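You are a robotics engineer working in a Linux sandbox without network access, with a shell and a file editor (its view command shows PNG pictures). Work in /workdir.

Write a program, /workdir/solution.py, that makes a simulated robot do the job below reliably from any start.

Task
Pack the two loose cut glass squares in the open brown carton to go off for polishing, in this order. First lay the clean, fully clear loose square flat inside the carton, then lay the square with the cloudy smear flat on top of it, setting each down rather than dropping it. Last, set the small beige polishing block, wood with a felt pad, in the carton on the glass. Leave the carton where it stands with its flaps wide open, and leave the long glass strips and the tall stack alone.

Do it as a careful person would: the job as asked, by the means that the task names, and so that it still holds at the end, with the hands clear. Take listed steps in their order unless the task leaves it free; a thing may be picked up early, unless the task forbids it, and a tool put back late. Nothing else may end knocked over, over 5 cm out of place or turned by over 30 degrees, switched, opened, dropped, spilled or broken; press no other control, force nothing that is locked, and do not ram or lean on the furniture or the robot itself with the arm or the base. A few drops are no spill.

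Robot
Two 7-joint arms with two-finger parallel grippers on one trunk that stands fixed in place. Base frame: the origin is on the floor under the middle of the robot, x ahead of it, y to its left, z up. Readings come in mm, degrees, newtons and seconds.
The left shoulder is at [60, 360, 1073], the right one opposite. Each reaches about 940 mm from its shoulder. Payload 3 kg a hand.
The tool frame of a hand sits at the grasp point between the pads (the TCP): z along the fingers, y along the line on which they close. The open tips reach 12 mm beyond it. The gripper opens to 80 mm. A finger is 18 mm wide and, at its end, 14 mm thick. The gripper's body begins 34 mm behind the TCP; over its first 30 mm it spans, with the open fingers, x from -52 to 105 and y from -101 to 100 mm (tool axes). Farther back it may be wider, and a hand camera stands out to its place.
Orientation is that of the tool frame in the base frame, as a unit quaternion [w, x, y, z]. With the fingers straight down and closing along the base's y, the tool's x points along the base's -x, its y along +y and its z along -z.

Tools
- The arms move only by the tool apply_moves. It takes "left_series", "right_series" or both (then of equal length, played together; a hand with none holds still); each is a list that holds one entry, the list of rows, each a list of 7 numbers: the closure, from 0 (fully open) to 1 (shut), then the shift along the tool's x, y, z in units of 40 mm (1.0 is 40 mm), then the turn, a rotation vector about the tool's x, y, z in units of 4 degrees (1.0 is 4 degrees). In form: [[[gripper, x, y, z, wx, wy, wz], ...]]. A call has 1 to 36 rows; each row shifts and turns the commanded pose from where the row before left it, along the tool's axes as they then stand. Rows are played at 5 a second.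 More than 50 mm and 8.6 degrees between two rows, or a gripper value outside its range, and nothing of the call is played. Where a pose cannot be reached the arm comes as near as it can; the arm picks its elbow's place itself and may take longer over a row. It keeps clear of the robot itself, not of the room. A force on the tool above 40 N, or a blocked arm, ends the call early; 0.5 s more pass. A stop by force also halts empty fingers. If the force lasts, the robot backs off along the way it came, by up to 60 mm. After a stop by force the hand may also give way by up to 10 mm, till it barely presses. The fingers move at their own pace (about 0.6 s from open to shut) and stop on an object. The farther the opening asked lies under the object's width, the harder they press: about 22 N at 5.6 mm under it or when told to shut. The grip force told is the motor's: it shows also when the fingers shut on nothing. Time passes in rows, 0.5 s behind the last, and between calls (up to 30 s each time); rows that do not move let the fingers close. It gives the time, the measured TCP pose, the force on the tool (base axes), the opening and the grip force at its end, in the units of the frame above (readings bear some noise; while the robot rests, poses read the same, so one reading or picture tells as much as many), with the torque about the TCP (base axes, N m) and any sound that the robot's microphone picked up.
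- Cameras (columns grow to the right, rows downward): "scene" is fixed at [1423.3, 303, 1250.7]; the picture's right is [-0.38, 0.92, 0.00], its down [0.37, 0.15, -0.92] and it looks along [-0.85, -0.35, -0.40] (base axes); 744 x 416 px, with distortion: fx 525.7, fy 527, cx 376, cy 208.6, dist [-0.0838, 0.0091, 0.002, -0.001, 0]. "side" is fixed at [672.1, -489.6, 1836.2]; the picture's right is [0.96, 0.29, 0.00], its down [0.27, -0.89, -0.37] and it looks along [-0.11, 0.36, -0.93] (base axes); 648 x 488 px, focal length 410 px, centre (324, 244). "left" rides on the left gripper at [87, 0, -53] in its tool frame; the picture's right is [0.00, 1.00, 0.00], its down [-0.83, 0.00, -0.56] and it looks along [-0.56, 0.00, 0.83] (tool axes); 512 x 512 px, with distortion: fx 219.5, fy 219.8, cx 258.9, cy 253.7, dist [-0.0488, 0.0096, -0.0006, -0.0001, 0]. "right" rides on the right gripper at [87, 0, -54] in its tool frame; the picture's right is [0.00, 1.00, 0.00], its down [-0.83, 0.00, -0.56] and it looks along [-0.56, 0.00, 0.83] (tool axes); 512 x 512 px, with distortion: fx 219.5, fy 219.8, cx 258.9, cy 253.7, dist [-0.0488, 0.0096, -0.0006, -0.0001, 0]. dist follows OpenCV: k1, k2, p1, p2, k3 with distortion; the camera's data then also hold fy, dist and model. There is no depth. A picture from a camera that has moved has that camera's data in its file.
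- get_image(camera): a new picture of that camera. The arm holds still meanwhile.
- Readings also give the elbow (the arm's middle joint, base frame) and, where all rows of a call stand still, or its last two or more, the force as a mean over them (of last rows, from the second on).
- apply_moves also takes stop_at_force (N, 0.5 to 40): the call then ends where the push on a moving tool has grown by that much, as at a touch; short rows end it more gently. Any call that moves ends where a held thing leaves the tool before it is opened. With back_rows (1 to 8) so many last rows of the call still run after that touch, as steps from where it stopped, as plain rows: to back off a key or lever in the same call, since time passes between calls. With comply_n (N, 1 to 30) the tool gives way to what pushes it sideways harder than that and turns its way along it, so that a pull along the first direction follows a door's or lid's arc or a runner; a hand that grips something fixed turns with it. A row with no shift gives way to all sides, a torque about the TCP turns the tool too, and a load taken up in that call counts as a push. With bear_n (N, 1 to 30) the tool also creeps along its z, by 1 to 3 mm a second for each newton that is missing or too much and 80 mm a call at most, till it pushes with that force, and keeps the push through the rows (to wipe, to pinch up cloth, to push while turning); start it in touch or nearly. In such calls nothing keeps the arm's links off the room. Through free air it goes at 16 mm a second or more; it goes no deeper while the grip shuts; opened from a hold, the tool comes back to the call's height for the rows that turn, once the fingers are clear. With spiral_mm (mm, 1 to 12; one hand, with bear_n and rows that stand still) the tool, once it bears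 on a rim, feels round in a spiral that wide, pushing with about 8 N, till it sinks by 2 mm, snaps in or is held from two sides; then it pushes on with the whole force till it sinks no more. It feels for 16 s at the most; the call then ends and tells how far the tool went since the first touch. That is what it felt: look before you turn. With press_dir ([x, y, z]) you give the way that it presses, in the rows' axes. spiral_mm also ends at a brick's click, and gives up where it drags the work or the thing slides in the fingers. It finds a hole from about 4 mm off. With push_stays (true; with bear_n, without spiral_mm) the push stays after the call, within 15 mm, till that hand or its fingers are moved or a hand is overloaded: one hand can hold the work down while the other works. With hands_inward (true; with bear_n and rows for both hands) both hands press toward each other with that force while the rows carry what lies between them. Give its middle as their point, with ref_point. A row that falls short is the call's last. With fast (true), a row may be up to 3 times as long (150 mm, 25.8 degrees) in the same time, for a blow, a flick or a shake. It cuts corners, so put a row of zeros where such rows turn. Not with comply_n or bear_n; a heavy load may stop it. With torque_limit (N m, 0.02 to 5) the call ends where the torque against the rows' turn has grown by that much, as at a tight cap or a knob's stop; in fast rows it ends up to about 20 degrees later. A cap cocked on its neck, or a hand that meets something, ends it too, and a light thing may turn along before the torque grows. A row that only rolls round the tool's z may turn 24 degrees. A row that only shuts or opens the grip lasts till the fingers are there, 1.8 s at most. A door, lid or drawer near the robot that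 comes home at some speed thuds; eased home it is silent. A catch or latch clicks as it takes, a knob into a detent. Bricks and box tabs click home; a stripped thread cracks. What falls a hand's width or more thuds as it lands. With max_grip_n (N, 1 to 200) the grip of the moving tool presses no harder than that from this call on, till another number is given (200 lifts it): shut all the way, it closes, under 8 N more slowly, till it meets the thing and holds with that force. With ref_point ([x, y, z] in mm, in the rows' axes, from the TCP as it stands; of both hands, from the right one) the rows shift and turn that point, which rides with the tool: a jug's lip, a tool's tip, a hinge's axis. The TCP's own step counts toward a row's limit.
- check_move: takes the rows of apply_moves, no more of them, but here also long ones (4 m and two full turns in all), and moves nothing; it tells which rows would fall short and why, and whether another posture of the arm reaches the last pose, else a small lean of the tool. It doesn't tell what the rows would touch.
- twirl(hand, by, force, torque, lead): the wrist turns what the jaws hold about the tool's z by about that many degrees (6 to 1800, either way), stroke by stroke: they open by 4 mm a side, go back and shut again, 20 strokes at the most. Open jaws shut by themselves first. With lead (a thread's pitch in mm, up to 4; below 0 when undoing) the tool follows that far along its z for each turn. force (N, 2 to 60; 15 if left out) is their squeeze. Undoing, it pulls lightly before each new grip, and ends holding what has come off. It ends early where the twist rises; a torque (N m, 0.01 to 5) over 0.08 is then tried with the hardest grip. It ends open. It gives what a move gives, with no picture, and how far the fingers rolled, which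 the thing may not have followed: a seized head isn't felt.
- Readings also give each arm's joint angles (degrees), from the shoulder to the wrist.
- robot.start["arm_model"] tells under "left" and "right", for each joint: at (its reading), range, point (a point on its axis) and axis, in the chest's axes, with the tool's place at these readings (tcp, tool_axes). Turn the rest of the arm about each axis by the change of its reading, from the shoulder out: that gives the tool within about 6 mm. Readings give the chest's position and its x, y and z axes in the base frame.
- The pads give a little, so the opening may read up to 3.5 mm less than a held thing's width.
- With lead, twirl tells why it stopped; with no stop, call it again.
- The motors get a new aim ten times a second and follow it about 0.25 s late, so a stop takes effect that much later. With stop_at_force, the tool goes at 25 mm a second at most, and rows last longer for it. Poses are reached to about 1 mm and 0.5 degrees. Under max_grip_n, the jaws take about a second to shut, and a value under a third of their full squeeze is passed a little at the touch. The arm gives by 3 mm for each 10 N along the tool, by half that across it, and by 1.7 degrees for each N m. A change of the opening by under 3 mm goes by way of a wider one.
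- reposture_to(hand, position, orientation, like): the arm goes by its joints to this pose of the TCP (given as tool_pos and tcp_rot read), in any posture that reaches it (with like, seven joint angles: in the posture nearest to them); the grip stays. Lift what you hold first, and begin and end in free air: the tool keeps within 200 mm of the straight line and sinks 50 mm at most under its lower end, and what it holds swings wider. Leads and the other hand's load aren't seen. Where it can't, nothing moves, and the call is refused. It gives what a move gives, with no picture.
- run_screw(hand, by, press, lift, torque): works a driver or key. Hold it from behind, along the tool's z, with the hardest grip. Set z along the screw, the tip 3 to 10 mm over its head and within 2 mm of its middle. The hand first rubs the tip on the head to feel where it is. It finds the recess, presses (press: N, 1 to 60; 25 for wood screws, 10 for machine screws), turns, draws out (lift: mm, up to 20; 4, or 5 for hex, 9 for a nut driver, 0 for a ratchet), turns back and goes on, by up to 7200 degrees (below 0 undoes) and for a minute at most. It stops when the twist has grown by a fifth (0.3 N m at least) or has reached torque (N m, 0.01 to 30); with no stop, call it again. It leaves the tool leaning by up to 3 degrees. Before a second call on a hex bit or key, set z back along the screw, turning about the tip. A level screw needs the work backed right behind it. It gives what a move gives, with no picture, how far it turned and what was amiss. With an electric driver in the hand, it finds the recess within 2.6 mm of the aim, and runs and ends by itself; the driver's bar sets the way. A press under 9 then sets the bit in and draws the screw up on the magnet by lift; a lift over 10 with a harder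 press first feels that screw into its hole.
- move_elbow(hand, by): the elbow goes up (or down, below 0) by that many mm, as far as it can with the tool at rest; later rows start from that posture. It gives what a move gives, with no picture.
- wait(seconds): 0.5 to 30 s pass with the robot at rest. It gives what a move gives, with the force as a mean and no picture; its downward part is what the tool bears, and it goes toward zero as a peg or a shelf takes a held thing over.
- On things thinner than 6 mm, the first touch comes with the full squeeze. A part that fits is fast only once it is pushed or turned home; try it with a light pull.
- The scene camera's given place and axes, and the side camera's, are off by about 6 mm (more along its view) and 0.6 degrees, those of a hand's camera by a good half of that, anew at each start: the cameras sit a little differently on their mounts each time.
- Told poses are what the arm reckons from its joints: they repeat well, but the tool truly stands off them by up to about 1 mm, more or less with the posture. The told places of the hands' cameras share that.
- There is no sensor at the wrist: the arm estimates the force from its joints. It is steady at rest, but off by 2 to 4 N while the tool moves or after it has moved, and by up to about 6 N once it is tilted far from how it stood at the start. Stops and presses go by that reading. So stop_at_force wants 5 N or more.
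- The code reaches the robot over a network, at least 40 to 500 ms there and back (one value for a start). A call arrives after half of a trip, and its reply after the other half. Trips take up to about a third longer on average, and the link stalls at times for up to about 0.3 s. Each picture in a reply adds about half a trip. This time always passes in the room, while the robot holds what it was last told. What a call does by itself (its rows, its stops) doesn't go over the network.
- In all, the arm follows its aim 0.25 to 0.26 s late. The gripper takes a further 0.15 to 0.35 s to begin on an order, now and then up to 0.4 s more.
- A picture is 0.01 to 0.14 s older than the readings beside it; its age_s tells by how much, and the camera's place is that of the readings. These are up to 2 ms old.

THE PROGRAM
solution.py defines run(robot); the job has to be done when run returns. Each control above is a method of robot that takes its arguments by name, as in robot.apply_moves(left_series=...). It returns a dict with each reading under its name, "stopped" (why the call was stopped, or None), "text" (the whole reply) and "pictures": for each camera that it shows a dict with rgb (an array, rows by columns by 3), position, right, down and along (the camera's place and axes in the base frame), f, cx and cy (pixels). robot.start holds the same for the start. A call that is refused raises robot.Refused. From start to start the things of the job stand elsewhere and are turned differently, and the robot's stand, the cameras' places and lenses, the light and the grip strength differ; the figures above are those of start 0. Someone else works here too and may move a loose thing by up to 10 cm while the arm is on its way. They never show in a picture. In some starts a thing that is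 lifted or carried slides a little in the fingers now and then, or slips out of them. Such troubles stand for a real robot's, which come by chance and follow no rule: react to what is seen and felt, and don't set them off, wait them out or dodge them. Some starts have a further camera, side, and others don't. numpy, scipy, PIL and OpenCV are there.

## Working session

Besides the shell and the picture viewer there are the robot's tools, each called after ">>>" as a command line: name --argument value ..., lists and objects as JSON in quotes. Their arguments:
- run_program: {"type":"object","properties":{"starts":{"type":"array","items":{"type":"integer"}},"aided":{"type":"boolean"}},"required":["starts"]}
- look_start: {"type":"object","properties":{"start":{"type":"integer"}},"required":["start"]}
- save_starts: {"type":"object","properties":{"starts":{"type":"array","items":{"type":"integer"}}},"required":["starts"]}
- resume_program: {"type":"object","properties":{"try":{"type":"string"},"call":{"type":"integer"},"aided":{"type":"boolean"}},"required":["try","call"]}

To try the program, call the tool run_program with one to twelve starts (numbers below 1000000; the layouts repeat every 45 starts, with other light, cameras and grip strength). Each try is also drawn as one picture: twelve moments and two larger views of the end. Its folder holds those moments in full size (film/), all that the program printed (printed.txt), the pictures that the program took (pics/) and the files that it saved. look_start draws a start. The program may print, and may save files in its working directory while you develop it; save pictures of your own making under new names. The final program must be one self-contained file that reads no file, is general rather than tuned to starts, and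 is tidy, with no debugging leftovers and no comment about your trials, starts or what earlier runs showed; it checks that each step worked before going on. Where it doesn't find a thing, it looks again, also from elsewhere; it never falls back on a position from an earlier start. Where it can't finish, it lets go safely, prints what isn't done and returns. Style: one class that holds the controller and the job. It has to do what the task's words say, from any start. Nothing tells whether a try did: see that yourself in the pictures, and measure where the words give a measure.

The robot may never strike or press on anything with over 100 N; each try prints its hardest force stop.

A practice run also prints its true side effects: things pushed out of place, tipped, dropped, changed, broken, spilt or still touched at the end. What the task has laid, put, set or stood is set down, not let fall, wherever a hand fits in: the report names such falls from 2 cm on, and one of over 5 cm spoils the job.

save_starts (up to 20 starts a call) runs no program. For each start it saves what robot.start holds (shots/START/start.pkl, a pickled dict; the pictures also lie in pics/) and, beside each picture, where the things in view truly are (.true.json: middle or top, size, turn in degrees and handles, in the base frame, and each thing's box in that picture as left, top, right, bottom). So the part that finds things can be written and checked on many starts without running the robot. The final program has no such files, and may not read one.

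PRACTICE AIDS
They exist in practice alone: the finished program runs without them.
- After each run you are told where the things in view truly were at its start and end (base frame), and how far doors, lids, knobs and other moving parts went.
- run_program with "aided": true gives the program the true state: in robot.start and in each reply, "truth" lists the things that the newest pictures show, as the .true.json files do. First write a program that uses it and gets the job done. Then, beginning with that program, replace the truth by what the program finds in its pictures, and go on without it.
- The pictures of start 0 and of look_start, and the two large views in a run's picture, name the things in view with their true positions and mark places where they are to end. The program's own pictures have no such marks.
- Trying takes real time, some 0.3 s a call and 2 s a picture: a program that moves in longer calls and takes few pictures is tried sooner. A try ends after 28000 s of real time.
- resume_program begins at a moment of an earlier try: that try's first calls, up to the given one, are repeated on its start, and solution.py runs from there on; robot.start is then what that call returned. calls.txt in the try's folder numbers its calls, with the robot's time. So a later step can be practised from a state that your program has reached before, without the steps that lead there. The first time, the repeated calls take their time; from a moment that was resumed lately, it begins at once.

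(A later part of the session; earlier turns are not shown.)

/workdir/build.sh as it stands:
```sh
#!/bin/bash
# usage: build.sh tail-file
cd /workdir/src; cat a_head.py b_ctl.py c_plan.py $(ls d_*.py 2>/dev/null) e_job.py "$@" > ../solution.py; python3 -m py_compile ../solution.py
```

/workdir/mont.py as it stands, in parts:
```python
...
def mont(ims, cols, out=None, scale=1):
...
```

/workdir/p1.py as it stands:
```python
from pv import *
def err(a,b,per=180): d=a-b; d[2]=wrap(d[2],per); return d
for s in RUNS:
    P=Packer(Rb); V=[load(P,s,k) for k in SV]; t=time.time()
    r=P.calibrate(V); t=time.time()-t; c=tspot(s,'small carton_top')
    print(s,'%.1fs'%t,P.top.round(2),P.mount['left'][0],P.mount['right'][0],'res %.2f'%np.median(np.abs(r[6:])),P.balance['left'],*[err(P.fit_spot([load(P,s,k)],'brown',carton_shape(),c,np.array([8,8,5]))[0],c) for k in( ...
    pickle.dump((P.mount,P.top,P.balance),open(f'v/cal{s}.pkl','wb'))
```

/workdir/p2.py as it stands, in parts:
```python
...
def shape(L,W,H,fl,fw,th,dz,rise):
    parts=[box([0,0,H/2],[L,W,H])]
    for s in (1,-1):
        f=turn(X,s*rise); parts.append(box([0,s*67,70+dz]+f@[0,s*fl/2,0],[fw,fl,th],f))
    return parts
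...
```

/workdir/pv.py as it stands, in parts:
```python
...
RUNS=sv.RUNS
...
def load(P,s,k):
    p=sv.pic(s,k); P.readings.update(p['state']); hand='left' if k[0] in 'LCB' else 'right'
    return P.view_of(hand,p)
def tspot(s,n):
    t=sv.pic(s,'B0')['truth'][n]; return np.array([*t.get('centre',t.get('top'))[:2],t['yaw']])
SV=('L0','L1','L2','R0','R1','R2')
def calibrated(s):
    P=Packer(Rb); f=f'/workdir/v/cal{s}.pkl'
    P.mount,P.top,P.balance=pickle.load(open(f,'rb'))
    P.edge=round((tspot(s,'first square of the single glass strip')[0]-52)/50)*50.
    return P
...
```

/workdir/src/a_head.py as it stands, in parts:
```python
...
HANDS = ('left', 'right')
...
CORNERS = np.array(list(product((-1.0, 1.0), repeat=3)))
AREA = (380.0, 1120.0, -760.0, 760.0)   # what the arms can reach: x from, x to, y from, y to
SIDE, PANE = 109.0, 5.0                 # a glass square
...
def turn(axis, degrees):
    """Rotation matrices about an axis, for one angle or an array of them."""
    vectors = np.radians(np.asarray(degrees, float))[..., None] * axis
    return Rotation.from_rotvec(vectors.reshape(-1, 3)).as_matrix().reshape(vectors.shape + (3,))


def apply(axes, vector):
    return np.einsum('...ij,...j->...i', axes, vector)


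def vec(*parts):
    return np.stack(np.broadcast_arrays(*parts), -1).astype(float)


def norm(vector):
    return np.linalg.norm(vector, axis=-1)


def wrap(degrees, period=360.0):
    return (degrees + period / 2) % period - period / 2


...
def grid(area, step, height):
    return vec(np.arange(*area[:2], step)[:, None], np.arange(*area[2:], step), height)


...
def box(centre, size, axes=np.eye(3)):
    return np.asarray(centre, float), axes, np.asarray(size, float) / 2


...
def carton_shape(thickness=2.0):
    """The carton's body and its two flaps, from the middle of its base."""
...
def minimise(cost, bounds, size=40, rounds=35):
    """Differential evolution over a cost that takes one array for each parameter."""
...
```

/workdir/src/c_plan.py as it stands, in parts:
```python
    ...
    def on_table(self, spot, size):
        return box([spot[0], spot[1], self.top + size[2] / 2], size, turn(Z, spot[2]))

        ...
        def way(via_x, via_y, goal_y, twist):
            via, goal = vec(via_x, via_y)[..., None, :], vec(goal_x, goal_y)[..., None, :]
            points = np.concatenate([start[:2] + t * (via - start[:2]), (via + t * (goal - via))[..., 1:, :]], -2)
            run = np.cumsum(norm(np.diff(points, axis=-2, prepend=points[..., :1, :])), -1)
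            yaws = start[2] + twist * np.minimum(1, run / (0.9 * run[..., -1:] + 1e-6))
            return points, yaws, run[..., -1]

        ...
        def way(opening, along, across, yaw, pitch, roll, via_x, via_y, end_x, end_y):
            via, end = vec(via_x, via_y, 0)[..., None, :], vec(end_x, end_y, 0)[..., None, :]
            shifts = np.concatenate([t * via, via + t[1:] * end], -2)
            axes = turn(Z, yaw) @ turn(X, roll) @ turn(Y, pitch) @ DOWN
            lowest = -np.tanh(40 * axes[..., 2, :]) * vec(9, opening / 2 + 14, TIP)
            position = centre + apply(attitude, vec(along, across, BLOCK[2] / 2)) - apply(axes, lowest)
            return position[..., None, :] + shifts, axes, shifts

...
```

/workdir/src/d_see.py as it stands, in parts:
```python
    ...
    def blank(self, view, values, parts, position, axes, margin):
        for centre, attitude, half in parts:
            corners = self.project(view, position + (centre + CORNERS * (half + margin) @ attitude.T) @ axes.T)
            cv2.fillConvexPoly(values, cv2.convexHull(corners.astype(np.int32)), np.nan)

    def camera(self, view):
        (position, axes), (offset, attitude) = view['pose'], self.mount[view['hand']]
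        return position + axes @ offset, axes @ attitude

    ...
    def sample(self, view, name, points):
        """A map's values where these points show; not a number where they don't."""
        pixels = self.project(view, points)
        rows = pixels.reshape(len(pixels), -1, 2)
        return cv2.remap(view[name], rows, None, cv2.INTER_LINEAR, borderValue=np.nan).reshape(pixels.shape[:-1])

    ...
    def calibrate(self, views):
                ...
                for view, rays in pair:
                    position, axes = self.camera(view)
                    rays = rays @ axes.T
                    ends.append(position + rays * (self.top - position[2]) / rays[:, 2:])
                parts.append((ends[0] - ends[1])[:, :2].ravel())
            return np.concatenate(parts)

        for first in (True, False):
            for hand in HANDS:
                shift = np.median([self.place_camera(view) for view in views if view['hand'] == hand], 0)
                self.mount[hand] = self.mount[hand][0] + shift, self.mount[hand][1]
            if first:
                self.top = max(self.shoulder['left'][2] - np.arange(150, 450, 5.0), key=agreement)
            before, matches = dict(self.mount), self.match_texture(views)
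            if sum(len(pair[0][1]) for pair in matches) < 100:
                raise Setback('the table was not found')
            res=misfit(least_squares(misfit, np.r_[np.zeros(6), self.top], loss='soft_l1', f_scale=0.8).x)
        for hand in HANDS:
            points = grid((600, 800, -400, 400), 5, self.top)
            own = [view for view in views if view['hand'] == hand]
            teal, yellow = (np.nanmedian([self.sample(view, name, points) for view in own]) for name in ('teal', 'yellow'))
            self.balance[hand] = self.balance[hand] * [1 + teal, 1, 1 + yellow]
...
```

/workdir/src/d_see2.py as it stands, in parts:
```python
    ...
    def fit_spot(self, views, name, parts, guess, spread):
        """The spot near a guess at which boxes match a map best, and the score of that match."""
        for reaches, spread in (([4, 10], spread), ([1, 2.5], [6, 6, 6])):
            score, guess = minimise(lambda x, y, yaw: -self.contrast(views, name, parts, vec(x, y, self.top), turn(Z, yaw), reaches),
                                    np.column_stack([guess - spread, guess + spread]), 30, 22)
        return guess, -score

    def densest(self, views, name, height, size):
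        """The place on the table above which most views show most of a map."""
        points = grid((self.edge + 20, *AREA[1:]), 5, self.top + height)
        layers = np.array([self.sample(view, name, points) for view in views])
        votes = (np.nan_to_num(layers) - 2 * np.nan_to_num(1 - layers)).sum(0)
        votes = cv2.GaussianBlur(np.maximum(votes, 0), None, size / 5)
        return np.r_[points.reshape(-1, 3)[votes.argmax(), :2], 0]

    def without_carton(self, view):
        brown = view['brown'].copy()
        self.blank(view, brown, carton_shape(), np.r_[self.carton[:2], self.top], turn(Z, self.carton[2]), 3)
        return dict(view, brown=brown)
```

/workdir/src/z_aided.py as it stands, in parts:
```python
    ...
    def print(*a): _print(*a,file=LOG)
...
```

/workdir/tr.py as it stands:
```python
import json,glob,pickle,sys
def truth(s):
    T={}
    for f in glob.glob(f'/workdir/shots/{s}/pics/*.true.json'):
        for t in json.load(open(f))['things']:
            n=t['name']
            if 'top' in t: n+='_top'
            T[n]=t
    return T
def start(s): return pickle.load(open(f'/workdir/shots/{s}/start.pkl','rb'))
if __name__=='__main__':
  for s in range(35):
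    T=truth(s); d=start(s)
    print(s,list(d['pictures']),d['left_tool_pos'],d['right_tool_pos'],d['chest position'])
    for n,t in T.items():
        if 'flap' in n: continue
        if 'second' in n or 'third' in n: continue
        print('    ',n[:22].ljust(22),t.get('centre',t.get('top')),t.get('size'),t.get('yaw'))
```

View /workdir/v/a.png

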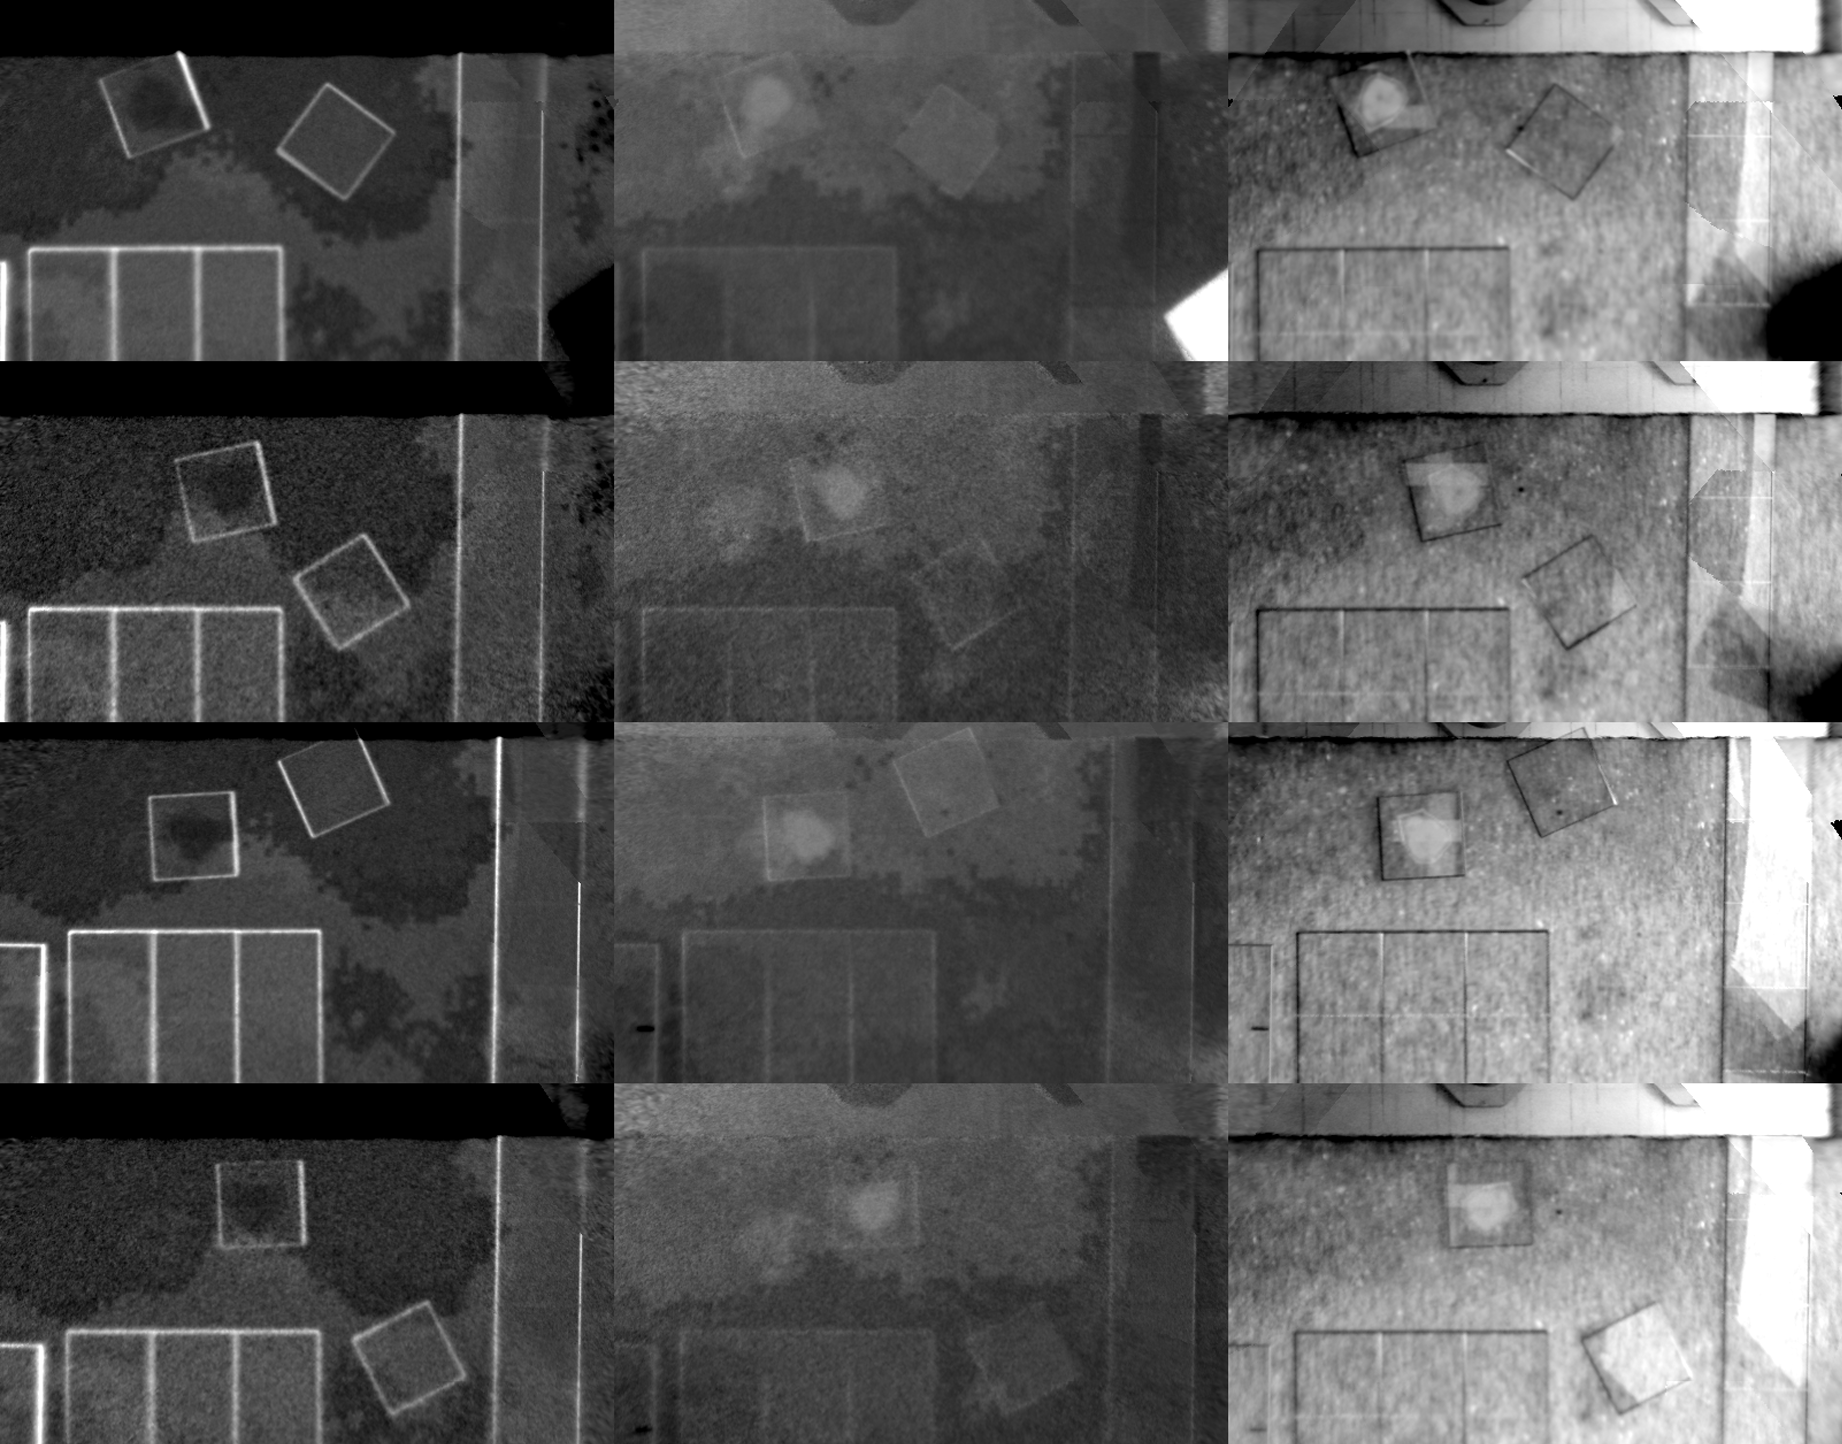

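```bash
cd /workdir && python3 - <<'EOF'
p='/workdir/src/d_see.py'; s=open(p).read()
a=s.index("        for hand in HANDS:\n            points = grid((600")
s=s[:a]+'''        for hand in HANDS:
            tints = np.array([[view[name][::4, ::4] for view in views if view['hand'] == hand] for name in ('teal', 'yellow')])
            teal, yellow = np.median(tints[:, np.abs(tints).max(0) < 0.12], -1)
            self.balance[hand] = self.balance[hand] * [1 + teal, 1, 1 + yellow]
        return res
'''
open(p,'w').write(s)
p='/workdir/src/d_see2.py'; s=open(p).read()
a=s.index("    def without_carton(")
s=s[:a]+'''    def without(self, views, parts, spot):
        """The views, blank where a thing stands in the way."""
        for view in views:
            shown = np.ones_like(view['grey'])
            self.blank(view, shown, parts, np.r_[spot[:2], self.top], turn(Z, spot[2]), 3)
            yield {**view, **{name: view[name] * shown for name in ('grey', 'teal', 'yellow', 'brown')}}

    def plan_view(self, views, name, points):
        """A map at a grid of points, the nearest views counting most."""
        values = np.array([self.sample(view, name, points) for view in views])
        weights = np.array([(300 / norm(points - self.camera(view)[0])) ** 2 for view in views]) * np.isfinite(values)
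        return ((np.nan_to_num(values) * weights).sum(0) / (weights.sum(0) + 1e-9)).astype(np.float32)

    def find_edge(self, views):
        """The table's near edge is the sharpest change of colour ahead of the robot."""
        points = grid((AREA[0], 700, -450, 450), 1, self.top)
        profile = np.median(self.plan_view(views, 'teal', points), 1)
        return points[2 + np.abs(profile[4:] - profile[:-4]).argmax(), 0, 0]

    def square_candidates(self, views, area, height):
        """Spots where four green lines form a square and end at its corners, with the strength of the faintest."""
        step = SIDE / 72
        points = grid(area, step, height + PANE / 2)
        teal = self.plan_view(views, 'teal', points)
        size = int(np.hypot(*teal.shape)) + 100
        best, best_yaw = np.zeros_like(teal), np.zeros_like(teal)
        for yaw in np.arange(0, 90, 2.0):
            warp = cv2.getRotationMatrix2D((teal.shape[1] / 2, teal.shape[0] / 2), -yaw, 1)
            warp[:, 2] += (size - np.array(teal.shape[::-1])) / 2
            turned = cv2.warpAffine(teal, warp, (size, size))
            sides, beyond = [], []
            for axis in (0, 1):
                lines = ndimage.uniform_filter1d(turned, 21, axis)
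                ridge = lines - np.maximum(np.roll(lines, 3, 1 - axis), np.roll(lines, -3, 1 - axis))
                ridge = ndimage.maximum_filter1d(np.clip(ridge, -0.01, 0.05), 3, 1 - axis)
                for across in (36, -36):
                    line = np.roll(ridge, across, 1 - axis)
                    sides.append((line + np.roll(line, 21, axis) + np.roll(line, -21, axis)) / 3)
                    beyond.append(np.maximum(np.roll(line, 52, axis), np.roll(line, -52, axis)))
            score = 0.6 * np.min(sides, 0) + 0.4 * np.mean(sides, 0) - 0.5 * np.maximum(np.minimum(*beyond[:2]), np.minimum(*beyond[2:]))
            score = cv2.warpAffine(score, warp, teal.shape[::-1], flags=cv2.WARP_INVERSE_MAP | cv2.INTER_LINEAR)
            best_yaw[score > best] = yaw
            best = np.maximum(best, score)
        peaks = np.argwhere((best == ndimage.maximum_filter(best, 61)) & (best > 0.002))
        return sorted(((best[i, j], np.r_[points[i, j, :2], best_yaw[i, j]]) for i, j in peaks), key=lambda entry: -entry[0])

    def fit_square(self, views, guess, height, spread=(5, 5, 4)):
        """The spot near a guess where a square's outline is greenest, and how green its faintest three sides are."""
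        outward = apply(turn(Z, [0, 90, 180, 270]), X)[:, None]
        outline = outward * SIDE / 2 + np.cross(Z, outward) * np.linspace(-48, 48, 17)[:, None] + Z * PANE / 2

        def sides(x, y, yaw):
            total = 0
            for view, reach in product(views, (1.2, 3.5)):
                on, out, within = (self.sample(view, 'teal', vec(x, y, height)[:, None, None]
                                               + apply(turn(Z, yaw)[:, None, None], outline + shift * outward))
                                   for shift in (0, reach, -reach))
                total += np.clip(np.nan_to_num(on - (out + within) / 2), -0.05, 0.15).mean(-1)
            return total / len(views) / 2
        _, spot = minimise(lambda *where: -np.sqrt(np.maximum(sides(*where), 0) + 0.002).sum(-1),
                           np.column_stack([guess - spread, guess + spread]), 24, 20)
        return spot, np.sort(sides(*spot[:, None])[0])

    def smear(self, views, spot, height):
        """How much yellower and paler a square's middle is than its rim, in the view that shows least of that."""
        ring = apply(turn(Z, spot[2] + np.arange(0, 360, 10.0)), X)
        square = ring / np.abs(ring @ turn(Z, spot[2])).max(-1, keepdims=True)
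        points = np.r_[spot[:2], height + PANE] + np.array([8 * ring, 16 * ring, 44 * square, 48 * square])
        found = []
        for view in views:
            values = np.array([self.sample(view, name, points).reshape(2, -1) for name in ('grey', 'yellow', 'teal')])
            if np.isfinite(values).all():
                found.append(np.median(values, -1) @ [1, -1])
        return np.array(found)

    def find_strips(self, views):
        """Boxes round the green lines that belong to no loose square."""
        points = grid((self.edge + 8, 950, *AREA[2:]), 1.5, self.top + PANE / 2)
        teal = cv2.GaussianBlur(self.plan_view(views, 'teal', points), None, 1.3)
        lines = cv2.morphologyEx(teal, cv2.MORPH_TOPHAT, np.ones((9, 9))) > 0.022
        for spot in self.squares.values():
            lines &= np.abs((points - np.r_[spot[:2], 0]) @ turn(Z, spot[2]))[..., :2].max(-1) > SIDE / 2 + 7
        labels, _ = ndimage.label(lines, np.ones((3, 3)))
        strips = []
        for index, where in enumerate(ndimage.find_objects(labels), 1):
            centre, size, yaw = cv2.minAreaRect(points[where][labels[where] == index, :2].astype(np.float32))
            if max(size) > 50:
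                strips.append(self.on_table([*centre, yaw], [*size, PANE]))
        return strips,lines
'''
open(p,'w').write(s)
EOF
./build.sh z_none.py; python3 p1.py | cut -c1-110 | head -6; cat > p3.py <<'EOF'
from pv import *
np.set_printoptions(precision=3)
WOOD=[box([0,0,17.5],[89,54,21])]; STACK=[box([0,0,88],[112,112,176])]
def err(a,b,per=180): d=a-b; d[2]=wrap(d[2],per); return d.round(1)
ims=[]
for s in RUNS:
    P=calibrated(s); V=[load(P,s,k) for k in SV]; L=V[:3]; t=time.time()
    e=P.find_edge(V)
    cf,cs=P.fit_spot(L,'brown',carton_shape(),P.densest(L,'brown',70,45),np.array([60,60,90]))
    sf,ss=P.fit_spot(L,'green',STACK,P.densest(L,'green',60,30),np.array([60,60,45]))
    V=list(P.without(P.without(V,carton_shape(),cf),[box([0,0,90],[125,125,180])],sf))
    C=P.square_candidates(V,(e-60,950,-700,700),P.top); t=time.time()-t
    print(s,'%.1fs'%t,'edge',e-P.edge,'scores',np.array([c[0] for c in C[:5]]),[c[1].round() for c in C[2:3]])
    for sc,sp in C[:2]:
        n=min(('single glass square','smeared glass square'),key=lambda n:norm((tspot(s,n)-sp)[:2])); tr=tspot(s,n)
        f,q=P.fit_square(V[3:],sp,P.top); G=load(P,s,'G0' if 'single' in n else 'G1'); g,gq=P.fit_square([G],f,P.top)
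        P.squares[n]=f
        print('    ',n[:7],err(sp,tr,90),err(f,tr,90),q,err(g,tr,90),gq,np.median(P.smear(V[3:],f,P.top),0),P.smear([G],f,P.top))
    st,lines=P.find_strips(V); im=np.dstack([lines*200]*3).astype(np.uint8)
    for c,a,h in st:
        q=(c+CORNERS*h@a.T); cv2.polylines(im,[cv2.convexHull(np.c_[(q[:,1]-AREA[2])/1.5,(q[:,0]-P.edge-8)/1.5].astype(np.int32))],True,(0,0,255))
    ims.append(im)
mont(ims,2,'v/a.png',0.85)
EOF
python3 p3.py
```

```text
0 2.8s 799.33 [ 84.56   2.03 -58.37] [ 82.4    0.33 -53.26] res 0.54 [0.99 1.   1.03] [-0.98 -0.57  0.03] [ 0.
30 2.8s 800.96 [ 85.25   2.53 -48.71] [ 89.78  -3.71 -57.23] res 0.47 [0.99 1.   1.  ] [-0.64  0.2   0.26] [-0
3 2.8s 798.26 [ 81.92   3.53 -50.62] [ 87.27  -0.96 -50.74] res 0.82 [1.01 1.   1.02] [0.2  0.54 0.42] [0.96 0
5 2.8s 800.41 [ 88.07   0.35 -55.58] [ 87.95   2.72 -56.96] res 0.46 [1.03 1.   1.  ] [-0.47 -0.77  0.32] [-0.
6 2.9s 800.2 [ 84.05  -0.96 -53.14] [ 85.01   2.88 -51.29] res 0.53 [1.   1.   1.01] [ 0.31 -0.78 -0.13] [ 0.1
9 3.0s 800.28 [ 85.17  -0.41 -51.72] [ 84.58  -2.05 -51.59] res 0.59 [1.03 1.   0.98] [-0.12  0.29  0.13] [-0.
0 2.7s edge 0.0 scores [0.024 0.013 0.013 0.013 0.013] [array([770., -51.,  86.])]
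     single  [0.1 1.  0. ] [ 0.4 -0.7 -0.3] [0.011 0.017 0.017 0.028] [ 0.2 -0.3 -0.3] [0.032 0.044 0.056 0.068] [ 0.021  0.    -0.001] [[ 0.01   0.001 -0.   ]]
     smeared [ 1.7 -1.2 -2. ] [ 0.9 -0.9  0.1] [0.009 0.01  0.021 0.035] [ 0.6 -0.9  0. ] [0.031 0.041 0.074 0.085] [ 0.326  0.034 -0.018] [[ 0.37   0.036 -0.018]]
30 3.1s edge 2.0 scores [0.032 0.026 0.014 0.013 0.013] [array([881., -52.,  86.])]
     smeared [0.  1.2 2. ] [0.1 0.1 0.4] [0.014 0.025 0.027 0.031] [ 0.3 -0.5 -0. ] [0.025 0.055 0.085 0.093] [ 0.268  0.036 -0.022] [[ 0.358  0.04  -0.019]]
     single  [ 0.2 -0.6  2. ] [ 0.2 -0.4  0.3] [0.011 0.02  0.022 0.024] [ 0.4 -0.5  0.4] [0.026 0.057 0.085 0.088] [ 0.015  0.001 -0.001] [[0.009 0.002 0.001]]
3 2.9s edge 0.0 scores [0.036 0.033 0.016 0.013 0.013] [array([ 808., -608.,    4.])]
     smeared [0.5 0.7 2. ] [0.1 0.3 0.5] [0.018 0.019 0.027 0.033] [-0.4 -0.   0.3] [0.037 0.052 0.075 0.098] [ 0.271  0.039 -0.02 ] [[ 0.274  0.038 -0.022]]
     single  [-0.8  0.2  0. ] [0.2 0.4 0.2] [0.014 0.016 0.02  0.027] [0.  0.3 0.2] [0.03  0.055 0.065 0.073] [ 0.056 -0.01  -0.008] [[ 0.058 -0.011 -0.015]]
5 2.9s edge 2.0 scores [0.036 0.019 0.016 0.014 0.013] [array([ 758., -606.,    4.])]
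     single  [ 0.2 -0.2  1. ] [0.5 0.4 0.1] [0.02  0.023 0.024 0.025] [ 0.8 -0.4 -0. ] [0.031 0.077 0.084 0.102] [ 0.073 -0.005 -0.007] [[ 0.088 -0.005 -0.004]]
     smeared [ 0.4  1.2 -1. ] [ 0.5  0.2 -0.2] [0.01  0.01  0.035 0.047] [ 1.  -0.5 -0.2] [0.022 0.069 0.086 0.105] [ 0.259  0.039 -0.024] [[ 0.272  0.04  -0.024]]
6 2.9s edge 2.0 scores [0.046 0.039 0.014 0.013 0.013] [array([ 755., -338.,   88.])]
     smeared [0.5 1.1 0. ] [ 0.9  0.4 -0.6] [0.025 0.027 0.035 0.043] [ 0.6  0.8 -0.2] [0.067 0.085 0.109 0.132] [ 0.242  0.043 -0.02 ] [[ 0.198  0.042 -0.021]]
     single  [0.9 1.2 1. ] [0.3 0.7 0.4] [0.025 0.036 0.041 0.067] [0.1 0.6 0.5] [0.062 0.082 0.125 0.131] [ 0.003  0.001 -0.   ] [[ 0.015 -0.     0.002]]
9 3.2s edge 0.0 scores [0.041 0.017 0.014 0.014 0.013] [array([ 756., -556.,    4.])]
     smeared [-0.3  2.8 -1. ] [0.1 1.5 0.4] [0.027 0.034 0.034 0.035] [0.5 0.6 0.2] [0.058 0.069 0.109 0.134] [ 0.274  0.038 -0.022] [[ 0.272  0.044 -0.021]]
     single  [ 0.1  0.5 -2. ] [ 0.1  0.7 -0.2] [0.019 0.023 0.047 0.051] [-0.1  0.4  0. ] [0.042 0.083 0.118 0.119] [ 0.047 -0.002  0.004] [[ 0.074 -0.003  0.003]]
14 3.2s edge 0.0 scores [0.034 0.028 0.012 0.012 0.011] [array([ 808., -506.,    4.])]
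     single  [-0.8 -0.3  0. ] [-0.3 -0.3 -0.3] [0.014 0.017 0.018 0.018] [ 0.1 -0.3  0.1] [0.023 0.063 0.071 0.081] [ 0.063 -0.009 -0.009] [[ 0.059 -0.008 -0.008]]
     smeared [-0.3 -0.3  1. ] [ 0.5 -0.1  0.7] [0.013 0.015 0.025 0.027] [ 0.6 -0.5  0.5] [0.033 0.056 0.083 0.098] [ 0.178  0.048 -0.03 ] [[ 0.26   0.045 -0.026]]
18 3.4s edge 0.0 scores [0.036 0.034 0.015 0.013 0.013] [array([ 825., -647.,   88.])]
     single  [-0.4  0.5  1. ] [-0.1  0.8  0.6] [0.015 0.022 0.031 0.036] [-0.1  1.3  0.5] [0.038 0.067 0.09  0.113] [-0.027  0.007  0.001] [[-0.029  0.004  0.001]]
     smeared [0.3 0.8 0. ] [-0.2  1.1  0.3] [0.019 0.025 0.031 0.041] [0.  0.9 0.4] [0.054 0.063 0.103 0.11 ] [ 0.179  0.042 -0.031] [[ 0.211  0.043 -0.027]]
20 3.4s edge 2.0 scores [0.039 0.035 0.012 0.012 0.011] [array([ 857., -555.,    2.])]
     smeared [-0.8 -0.5  1. ] [0.1 0.3 0.3] [0.02  0.022 0.025 0.029] [0.5 0.4 0.6] [0.035 0.069 0.09  0.105] [ 0.212  0.047 -0.034] [[ 0.226  0.051 -0.03 ]]
     single  [ 0.3 -0.   1. ] [ 0.  -0.1 -0.1] [0.011 0.02  0.02  0.034] [ 0.6  0.3 -0.3] [0.052 0.057 0.09  0.105] [ 0.02  -0.    -0.003] [[0.019 0.002 0.003]]
26 3.1s edge 0.0 scores [0.025 0.021 0.013 0.012 0.012] [array([663.,   2.,  86.])]
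     single  [ 1.2 -0.1  1. ] [ 0.7 -0.7 -0. ] [0.013 0.013 0.015 0.016] [ 0.9 -0.1  0.2] [0.004 0.041 0.055 0.071] [ 0.023  0.002 -0.002] [[0.041 0.001 0.007]]
     smeared [ 1.4 -0.9  2. ] [ 0.4 -0.6  0.8] [0.01  0.011 0.021 0.031] [ 0.4 -0.4  0.3] [0.017 0.055 0.061 0.063] [ 0.253  0.039 -0.024] [[ 0.254  0.042 -0.019]]
28 2.8s edge 0.0 scores [0.045 0.025 0.014 0.013 0.013] [array([ 806., -288.,    4.])]
     smeared [0.6 0.  1. ] [ 0.2 -0.1  0. ] [0.026 0.035 0.036 0.038] [ 0.3 -0.3 -0.1] [0.06  0.085 0.113 0.135] [ 0.212  0.043 -0.027] [[ 0.252  0.041 -0.025]]
     single  [-0.8 -0.6  1. ] [-0.1 -0.1  0.4] [0.017 0.021 0.03  0.056] [ 0.1 -1.   0.5] [0.063 0.079 0.108 0.133] [ 0.026 -0.     0.001] [[ 0.027 -0.001 -0.001]]
33 2.5s edge 0.0 scores [0.05  0.043 0.016 0.015 0.014] [array([ 809., -497.,    4.])]
     single  [ 0.9 -0.3 -2. ] [ 1.   0.2 -0.3] [0.028 0.034 0.034 0.038] [ 1.6  0.2 -0.4] [0.06  0.104 0.127 0.128] [ 0.007 -0.006 -0.001] [[0.056 0.001 0.006]]
     smeared [ 2.4 -1.8  0. ] [ 1.5 -0.4 -0.3] [0.026 0.035 0.037 0.048] [ 1.2  0.  -0.1] [0.041 0.092 0.124 0.138] [ 0.281  0.041 -0.02 ] [[ 0.333  0.044 -0.022]]
```

View /workdir/v/a.png

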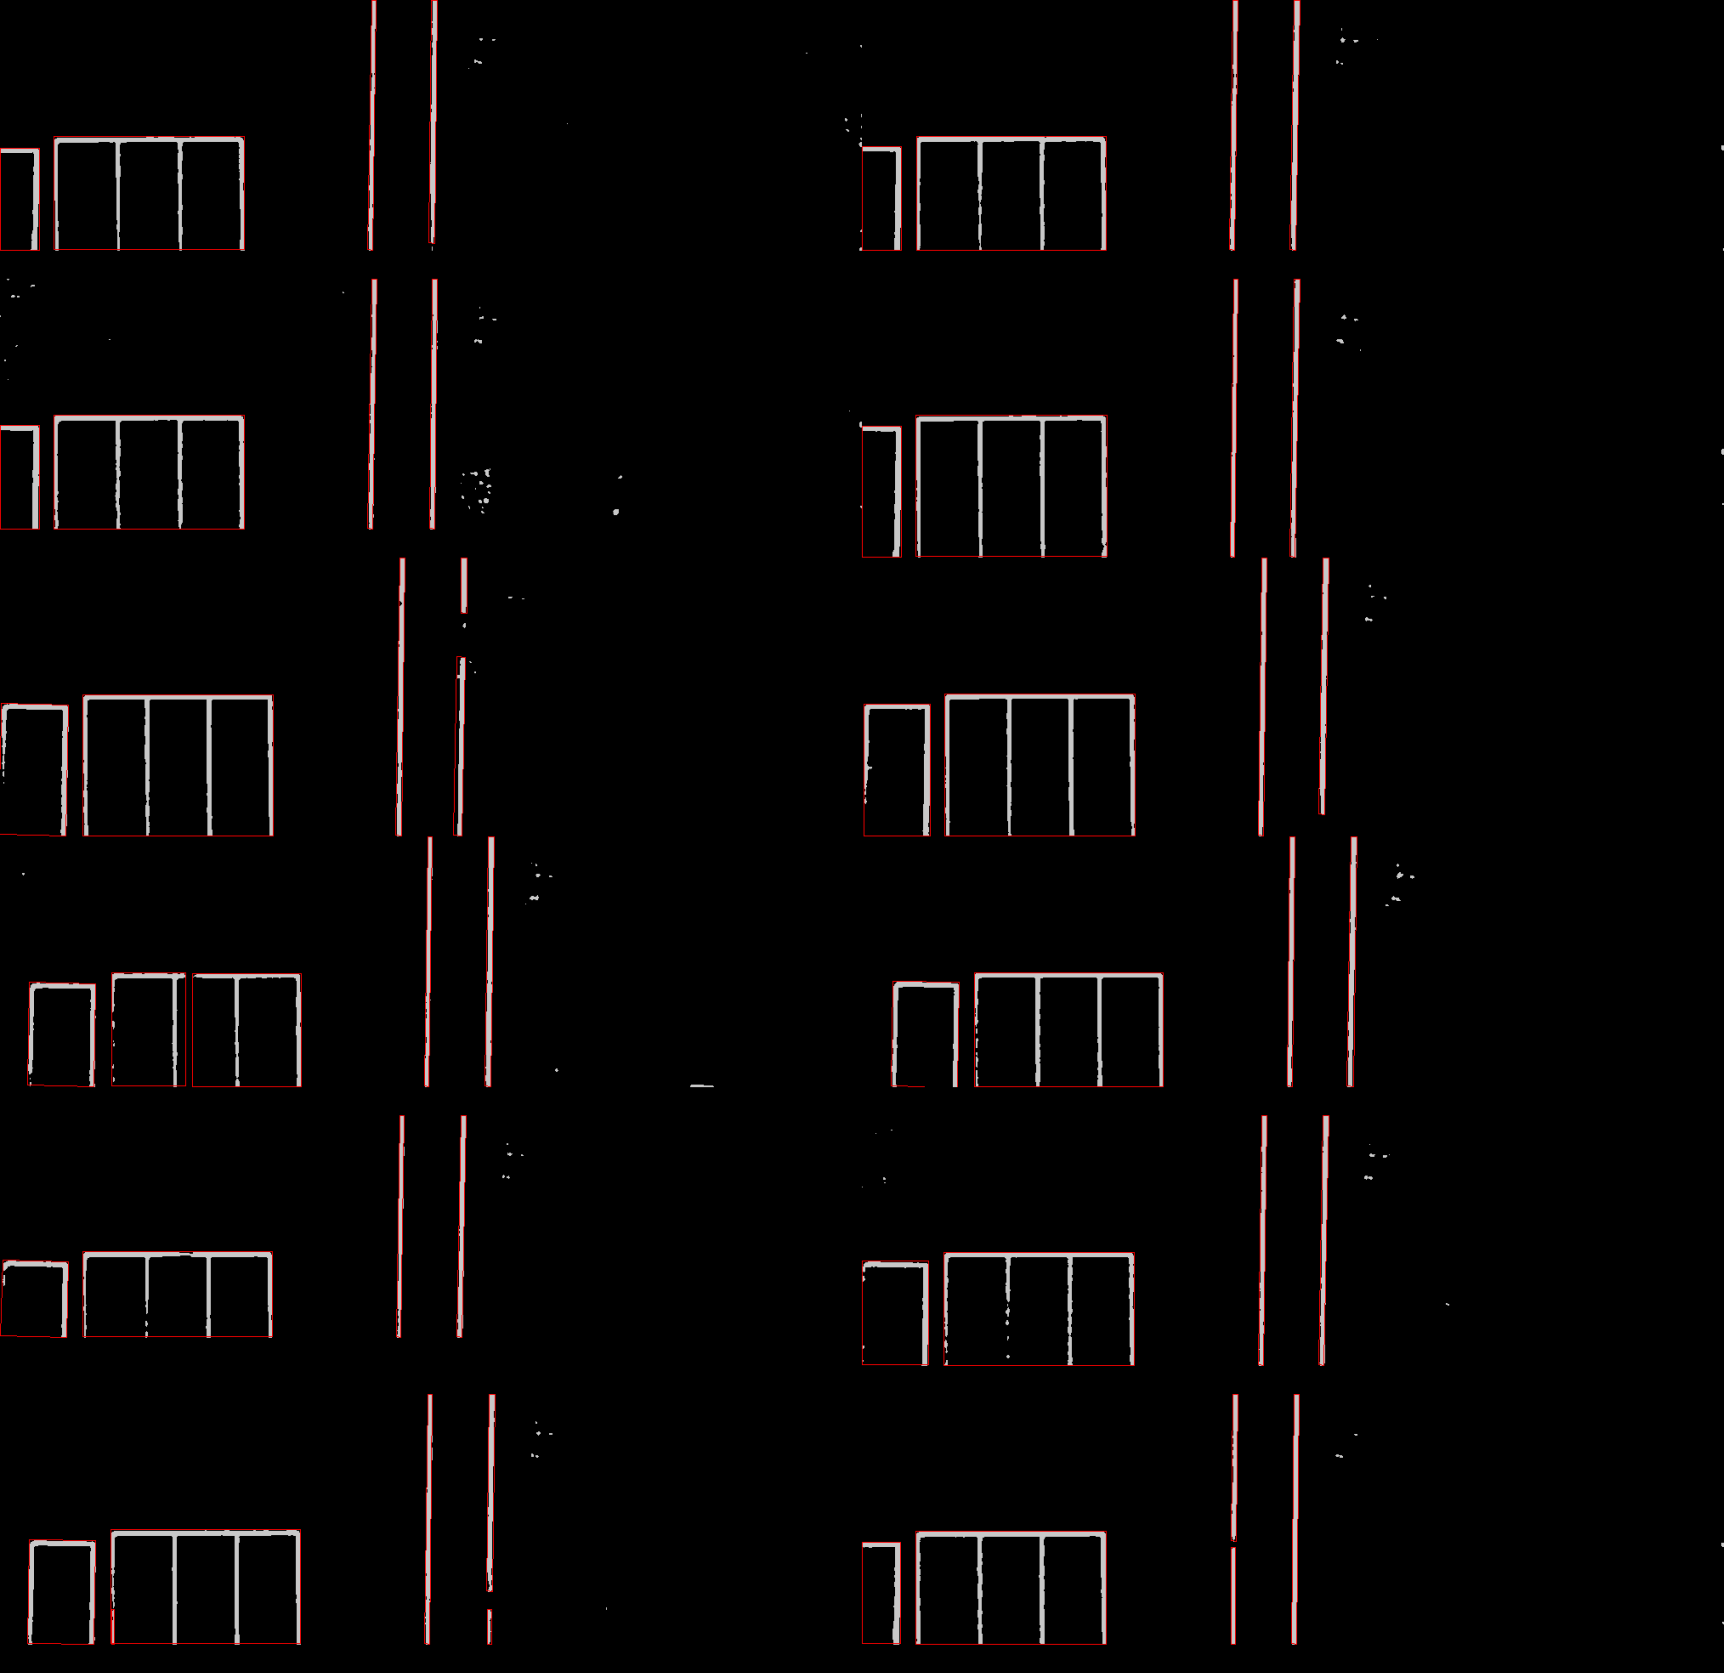

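```bash
cd /workdir && python3 - <<'EOF'
p='/workdir/src/d_see2.py'; s=open(p).read()
a=s.index("            sides, beyond = [], []"); b=s.index("            score = cv2.warpAffine(score")
s=s[:a]+'''            sides = []
            for axis in (0, 1):
                lines = ndimage.uniform_filter1d(turned, 21, axis)
                ridge = np.clip(lines - np.maximum(np.roll(lines, 3, 1 - axis), np.roll(lines, -3, 1 - axis)), -0.01, 0.04)
                line, near = (ndimage.maximum_filter1d(ridge, width, 1 - axis) for width in (3, 9))
                side = ((line + np.roll(line, 21, axis) + np.roll(line, -21, axis)) / 3
                        - 0.8 * np.maximum(np.roll(near, 52, axis), np.roll(near, -52, axis)))
                sides += [np.roll(side, across, 1 - axis) for across in (36, -36)]
            score = (np.sum(sides, 0) - np.max(sides, 0)) / 3
'''+s[b:]
open(p,'w').write(s)
EOF
./build.sh z_none.py; python3 p3.py | grep edge; python3 -c "
from tr import *
d=start(0)
for h in ('left','right'): print([j['range'] for j in d['arm_model'][h]['joints']] if 'joints' in d['arm_model'][h] else d['arm_model'][h])
import pickle,numpy as np
L=pickle.load(open('layouts.pkl','rb')); print(L[0])
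"; cat t1.py
```

```text
0 3.5s edge 0.0 scores [0.026 0.018 0.013 0.01  0.007] [array([ 806., -606.,    6.])]
30 3.9s edge 2.0 scores [0.034 0.029 0.013 0.012 0.01 ] [array([ 805., -606.,    6.])]
3 2.7s edge 0.0 scores [0.032 0.032 0.012 0.012 0.009] [array([ 805., -606.,    6.])]
5 3.1s edge 2.0 scores [0.035 0.021 0.015 0.013 0.01 ] [array([ 760., -608.,   84.])]
6 3.7s edge 2.0 scores [0.038 0.035 0.015 0.012 0.009] [array([ 758., -337.,    6.])]
9 3.0s edge 0.0 scores [0.038 0.026 0.013 0.013 0.011] [array([ 755., -338.,   84.])]
14 2.7s edge 0.0 scores [0.033 0.028 0.01  0.009 0.009] [array([ 808., -287.,    6.])]
18 2.5s edge 0.0 scores [0.036 0.034 0.013 0.013 0.011] [array([ 808., -285.,    6.])]
20 3.0s edge 2.0 scores [0.036 0.034 0.012 0.01  0.009] [array([ 858., -337.,    6.])]
26 3.0s edge 0.0 scores [0.026 0.022 0.009 0.008 0.008] [array([ 809., -559.,   84.])]
28 3.4s edge 0.0 scores [0.038 0.028 0.015 0.012 0.009] [array([ 808., -287.,    6.])]
33 2.9s edge 0.0 scores [0.039 0.037 0.013 0.011 0.008] [array([ 809., -387.,    6.])]
{'at': [12.94, 1.45, 5.64, 111.97, -0.18, 66.58, 18.56], 'range': [[-164.0, 164.0], [-99.0, 99.0], [-164.0, 164.0], [6.0, 174.0], [-164.0, 164.0], [-33.0, 179.0], [-209.0, 119.0]], 'point': [[60.0, 360.0, 0.0], [60.0, 360.0, 0.0], [67.8, 358.2, 315.9], [146.0, 331.9, 313.8], [511.0, 209.0, 236.9], [511.0, 209.0, 236.9], [594.4, 180.9, 129.9]], 'axis': [[0.0, 0.0, -1.0], [0.2239, 0.9746, 0.0], [-0.0247, 0.0057, -0.9997], [0.3187, 0.9479, -0.0025], [-0.8695, 0.2934, 0.3974], [0.3198, 0.9475, 0.0004], [-0.0001, -0.0003, 1.0]], 'slides': [False, False, False, False, False, False, False], 'tcp': [594.4, 180.9, 29.9], 'tool_axes': [[-1.0, 0.0016, -0.0001], [0.0016, 1.0, 0.0003], [0.0001, 0.0003, -1.0]]}
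{'at': [1.29, -26.76, 1.94, 140.98, 0.95, 65.78, 2.64], 'range': [[-164.0, 164.0], [-99.0, 99.0], [-164.0, 164.0], [6.0, 174.0], [-164.0, 164.0], [-33.0, 179.0], [-209.0, 119.0]], 'point': [[60.0, -360.0, 0.0], [60.0, -360.0, 0.0], [-82.2, -363.2, 282.2], [-8.7, -358.7, 319.3], [374.9, -339.8, 236.9], [374.9, -339.8, 236.9], [462.7, -335.7, 129.9]], 'axis': [[0.0, 0.0, 1.0], [-0.0225, 0.9997, 0.0], [-0.4501, -0.0101, 0.8929], [-0.0527, 0.9985, -0.0153], [0.9109, 0.0418, -0.4105], [-0.0459, 0.9989, -0.0001], [-0.0002, -0.0001, -1.0]], 'slides': [False, False, False, False, False, False, False], 'tcp': [462.7, -335.7, 29.9], 'tool_axes': [[-1.0, 0.0001, 0.0002], [0.0001, 1.0, -0.0001], [-0.0002, -0.0001, -1.0]]}
{'s': 0, 'c': array([863., 113.]), 'cy': 36.0, 'b': array([734., 287.]), 'by': 80.0, 'st': None, 'g1': array([ 614., -262.]), 'g1y': -36.0, 'g2': array([ 564., -499.]), 'g2y': -70.0, 'sp': array([552., -47.]), 'side': True}
from solution import *
import pickle,time
from tr import start
class Rb: start=start(0)
for l in pickle.load(open('layouts.pkl','rb')):
    P=Packer(Rb); P.top=800.; P.edge=round((l['sp'][0]-52)/50)*50.; ys=l['sp'][1]
    P.carton=np.r_[l['c'],l['cy']]; P.block=np.r_[l['b'],l['by']]; P.squares={'clear':np.r_[l['g1'],l['g1y']],'smeared':np.r_[l['g2'],l['g2y']]}
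    P.fixtures=[box([P.edge+425,ys+662,888],[120,120,178]),box([P.edge+350,ys-6,802.5],[710,125,5]),box([P.edge+600,ys-450,802.5],[700,330,5])]
    t=time.time(); pl=P.plan_laying([l['cy'],l['cy']+180],(0,180)); p,R,g=P.laying_way(**pl); st,q=P.stretch('left',p,R)
    w=P.plan_slide('clear',pl)
    print(l['s'],np.array(list(pl.values())),'room %.1f st %.0f %.0f q %.0f'%(clearance(p,R,hand_boxes(g),P.obstacles()).min(),st[:2].max(),st[2:].max(),q[2]),w[0],w[6],w[-1],'%.1f'%(time.time()-t))
```

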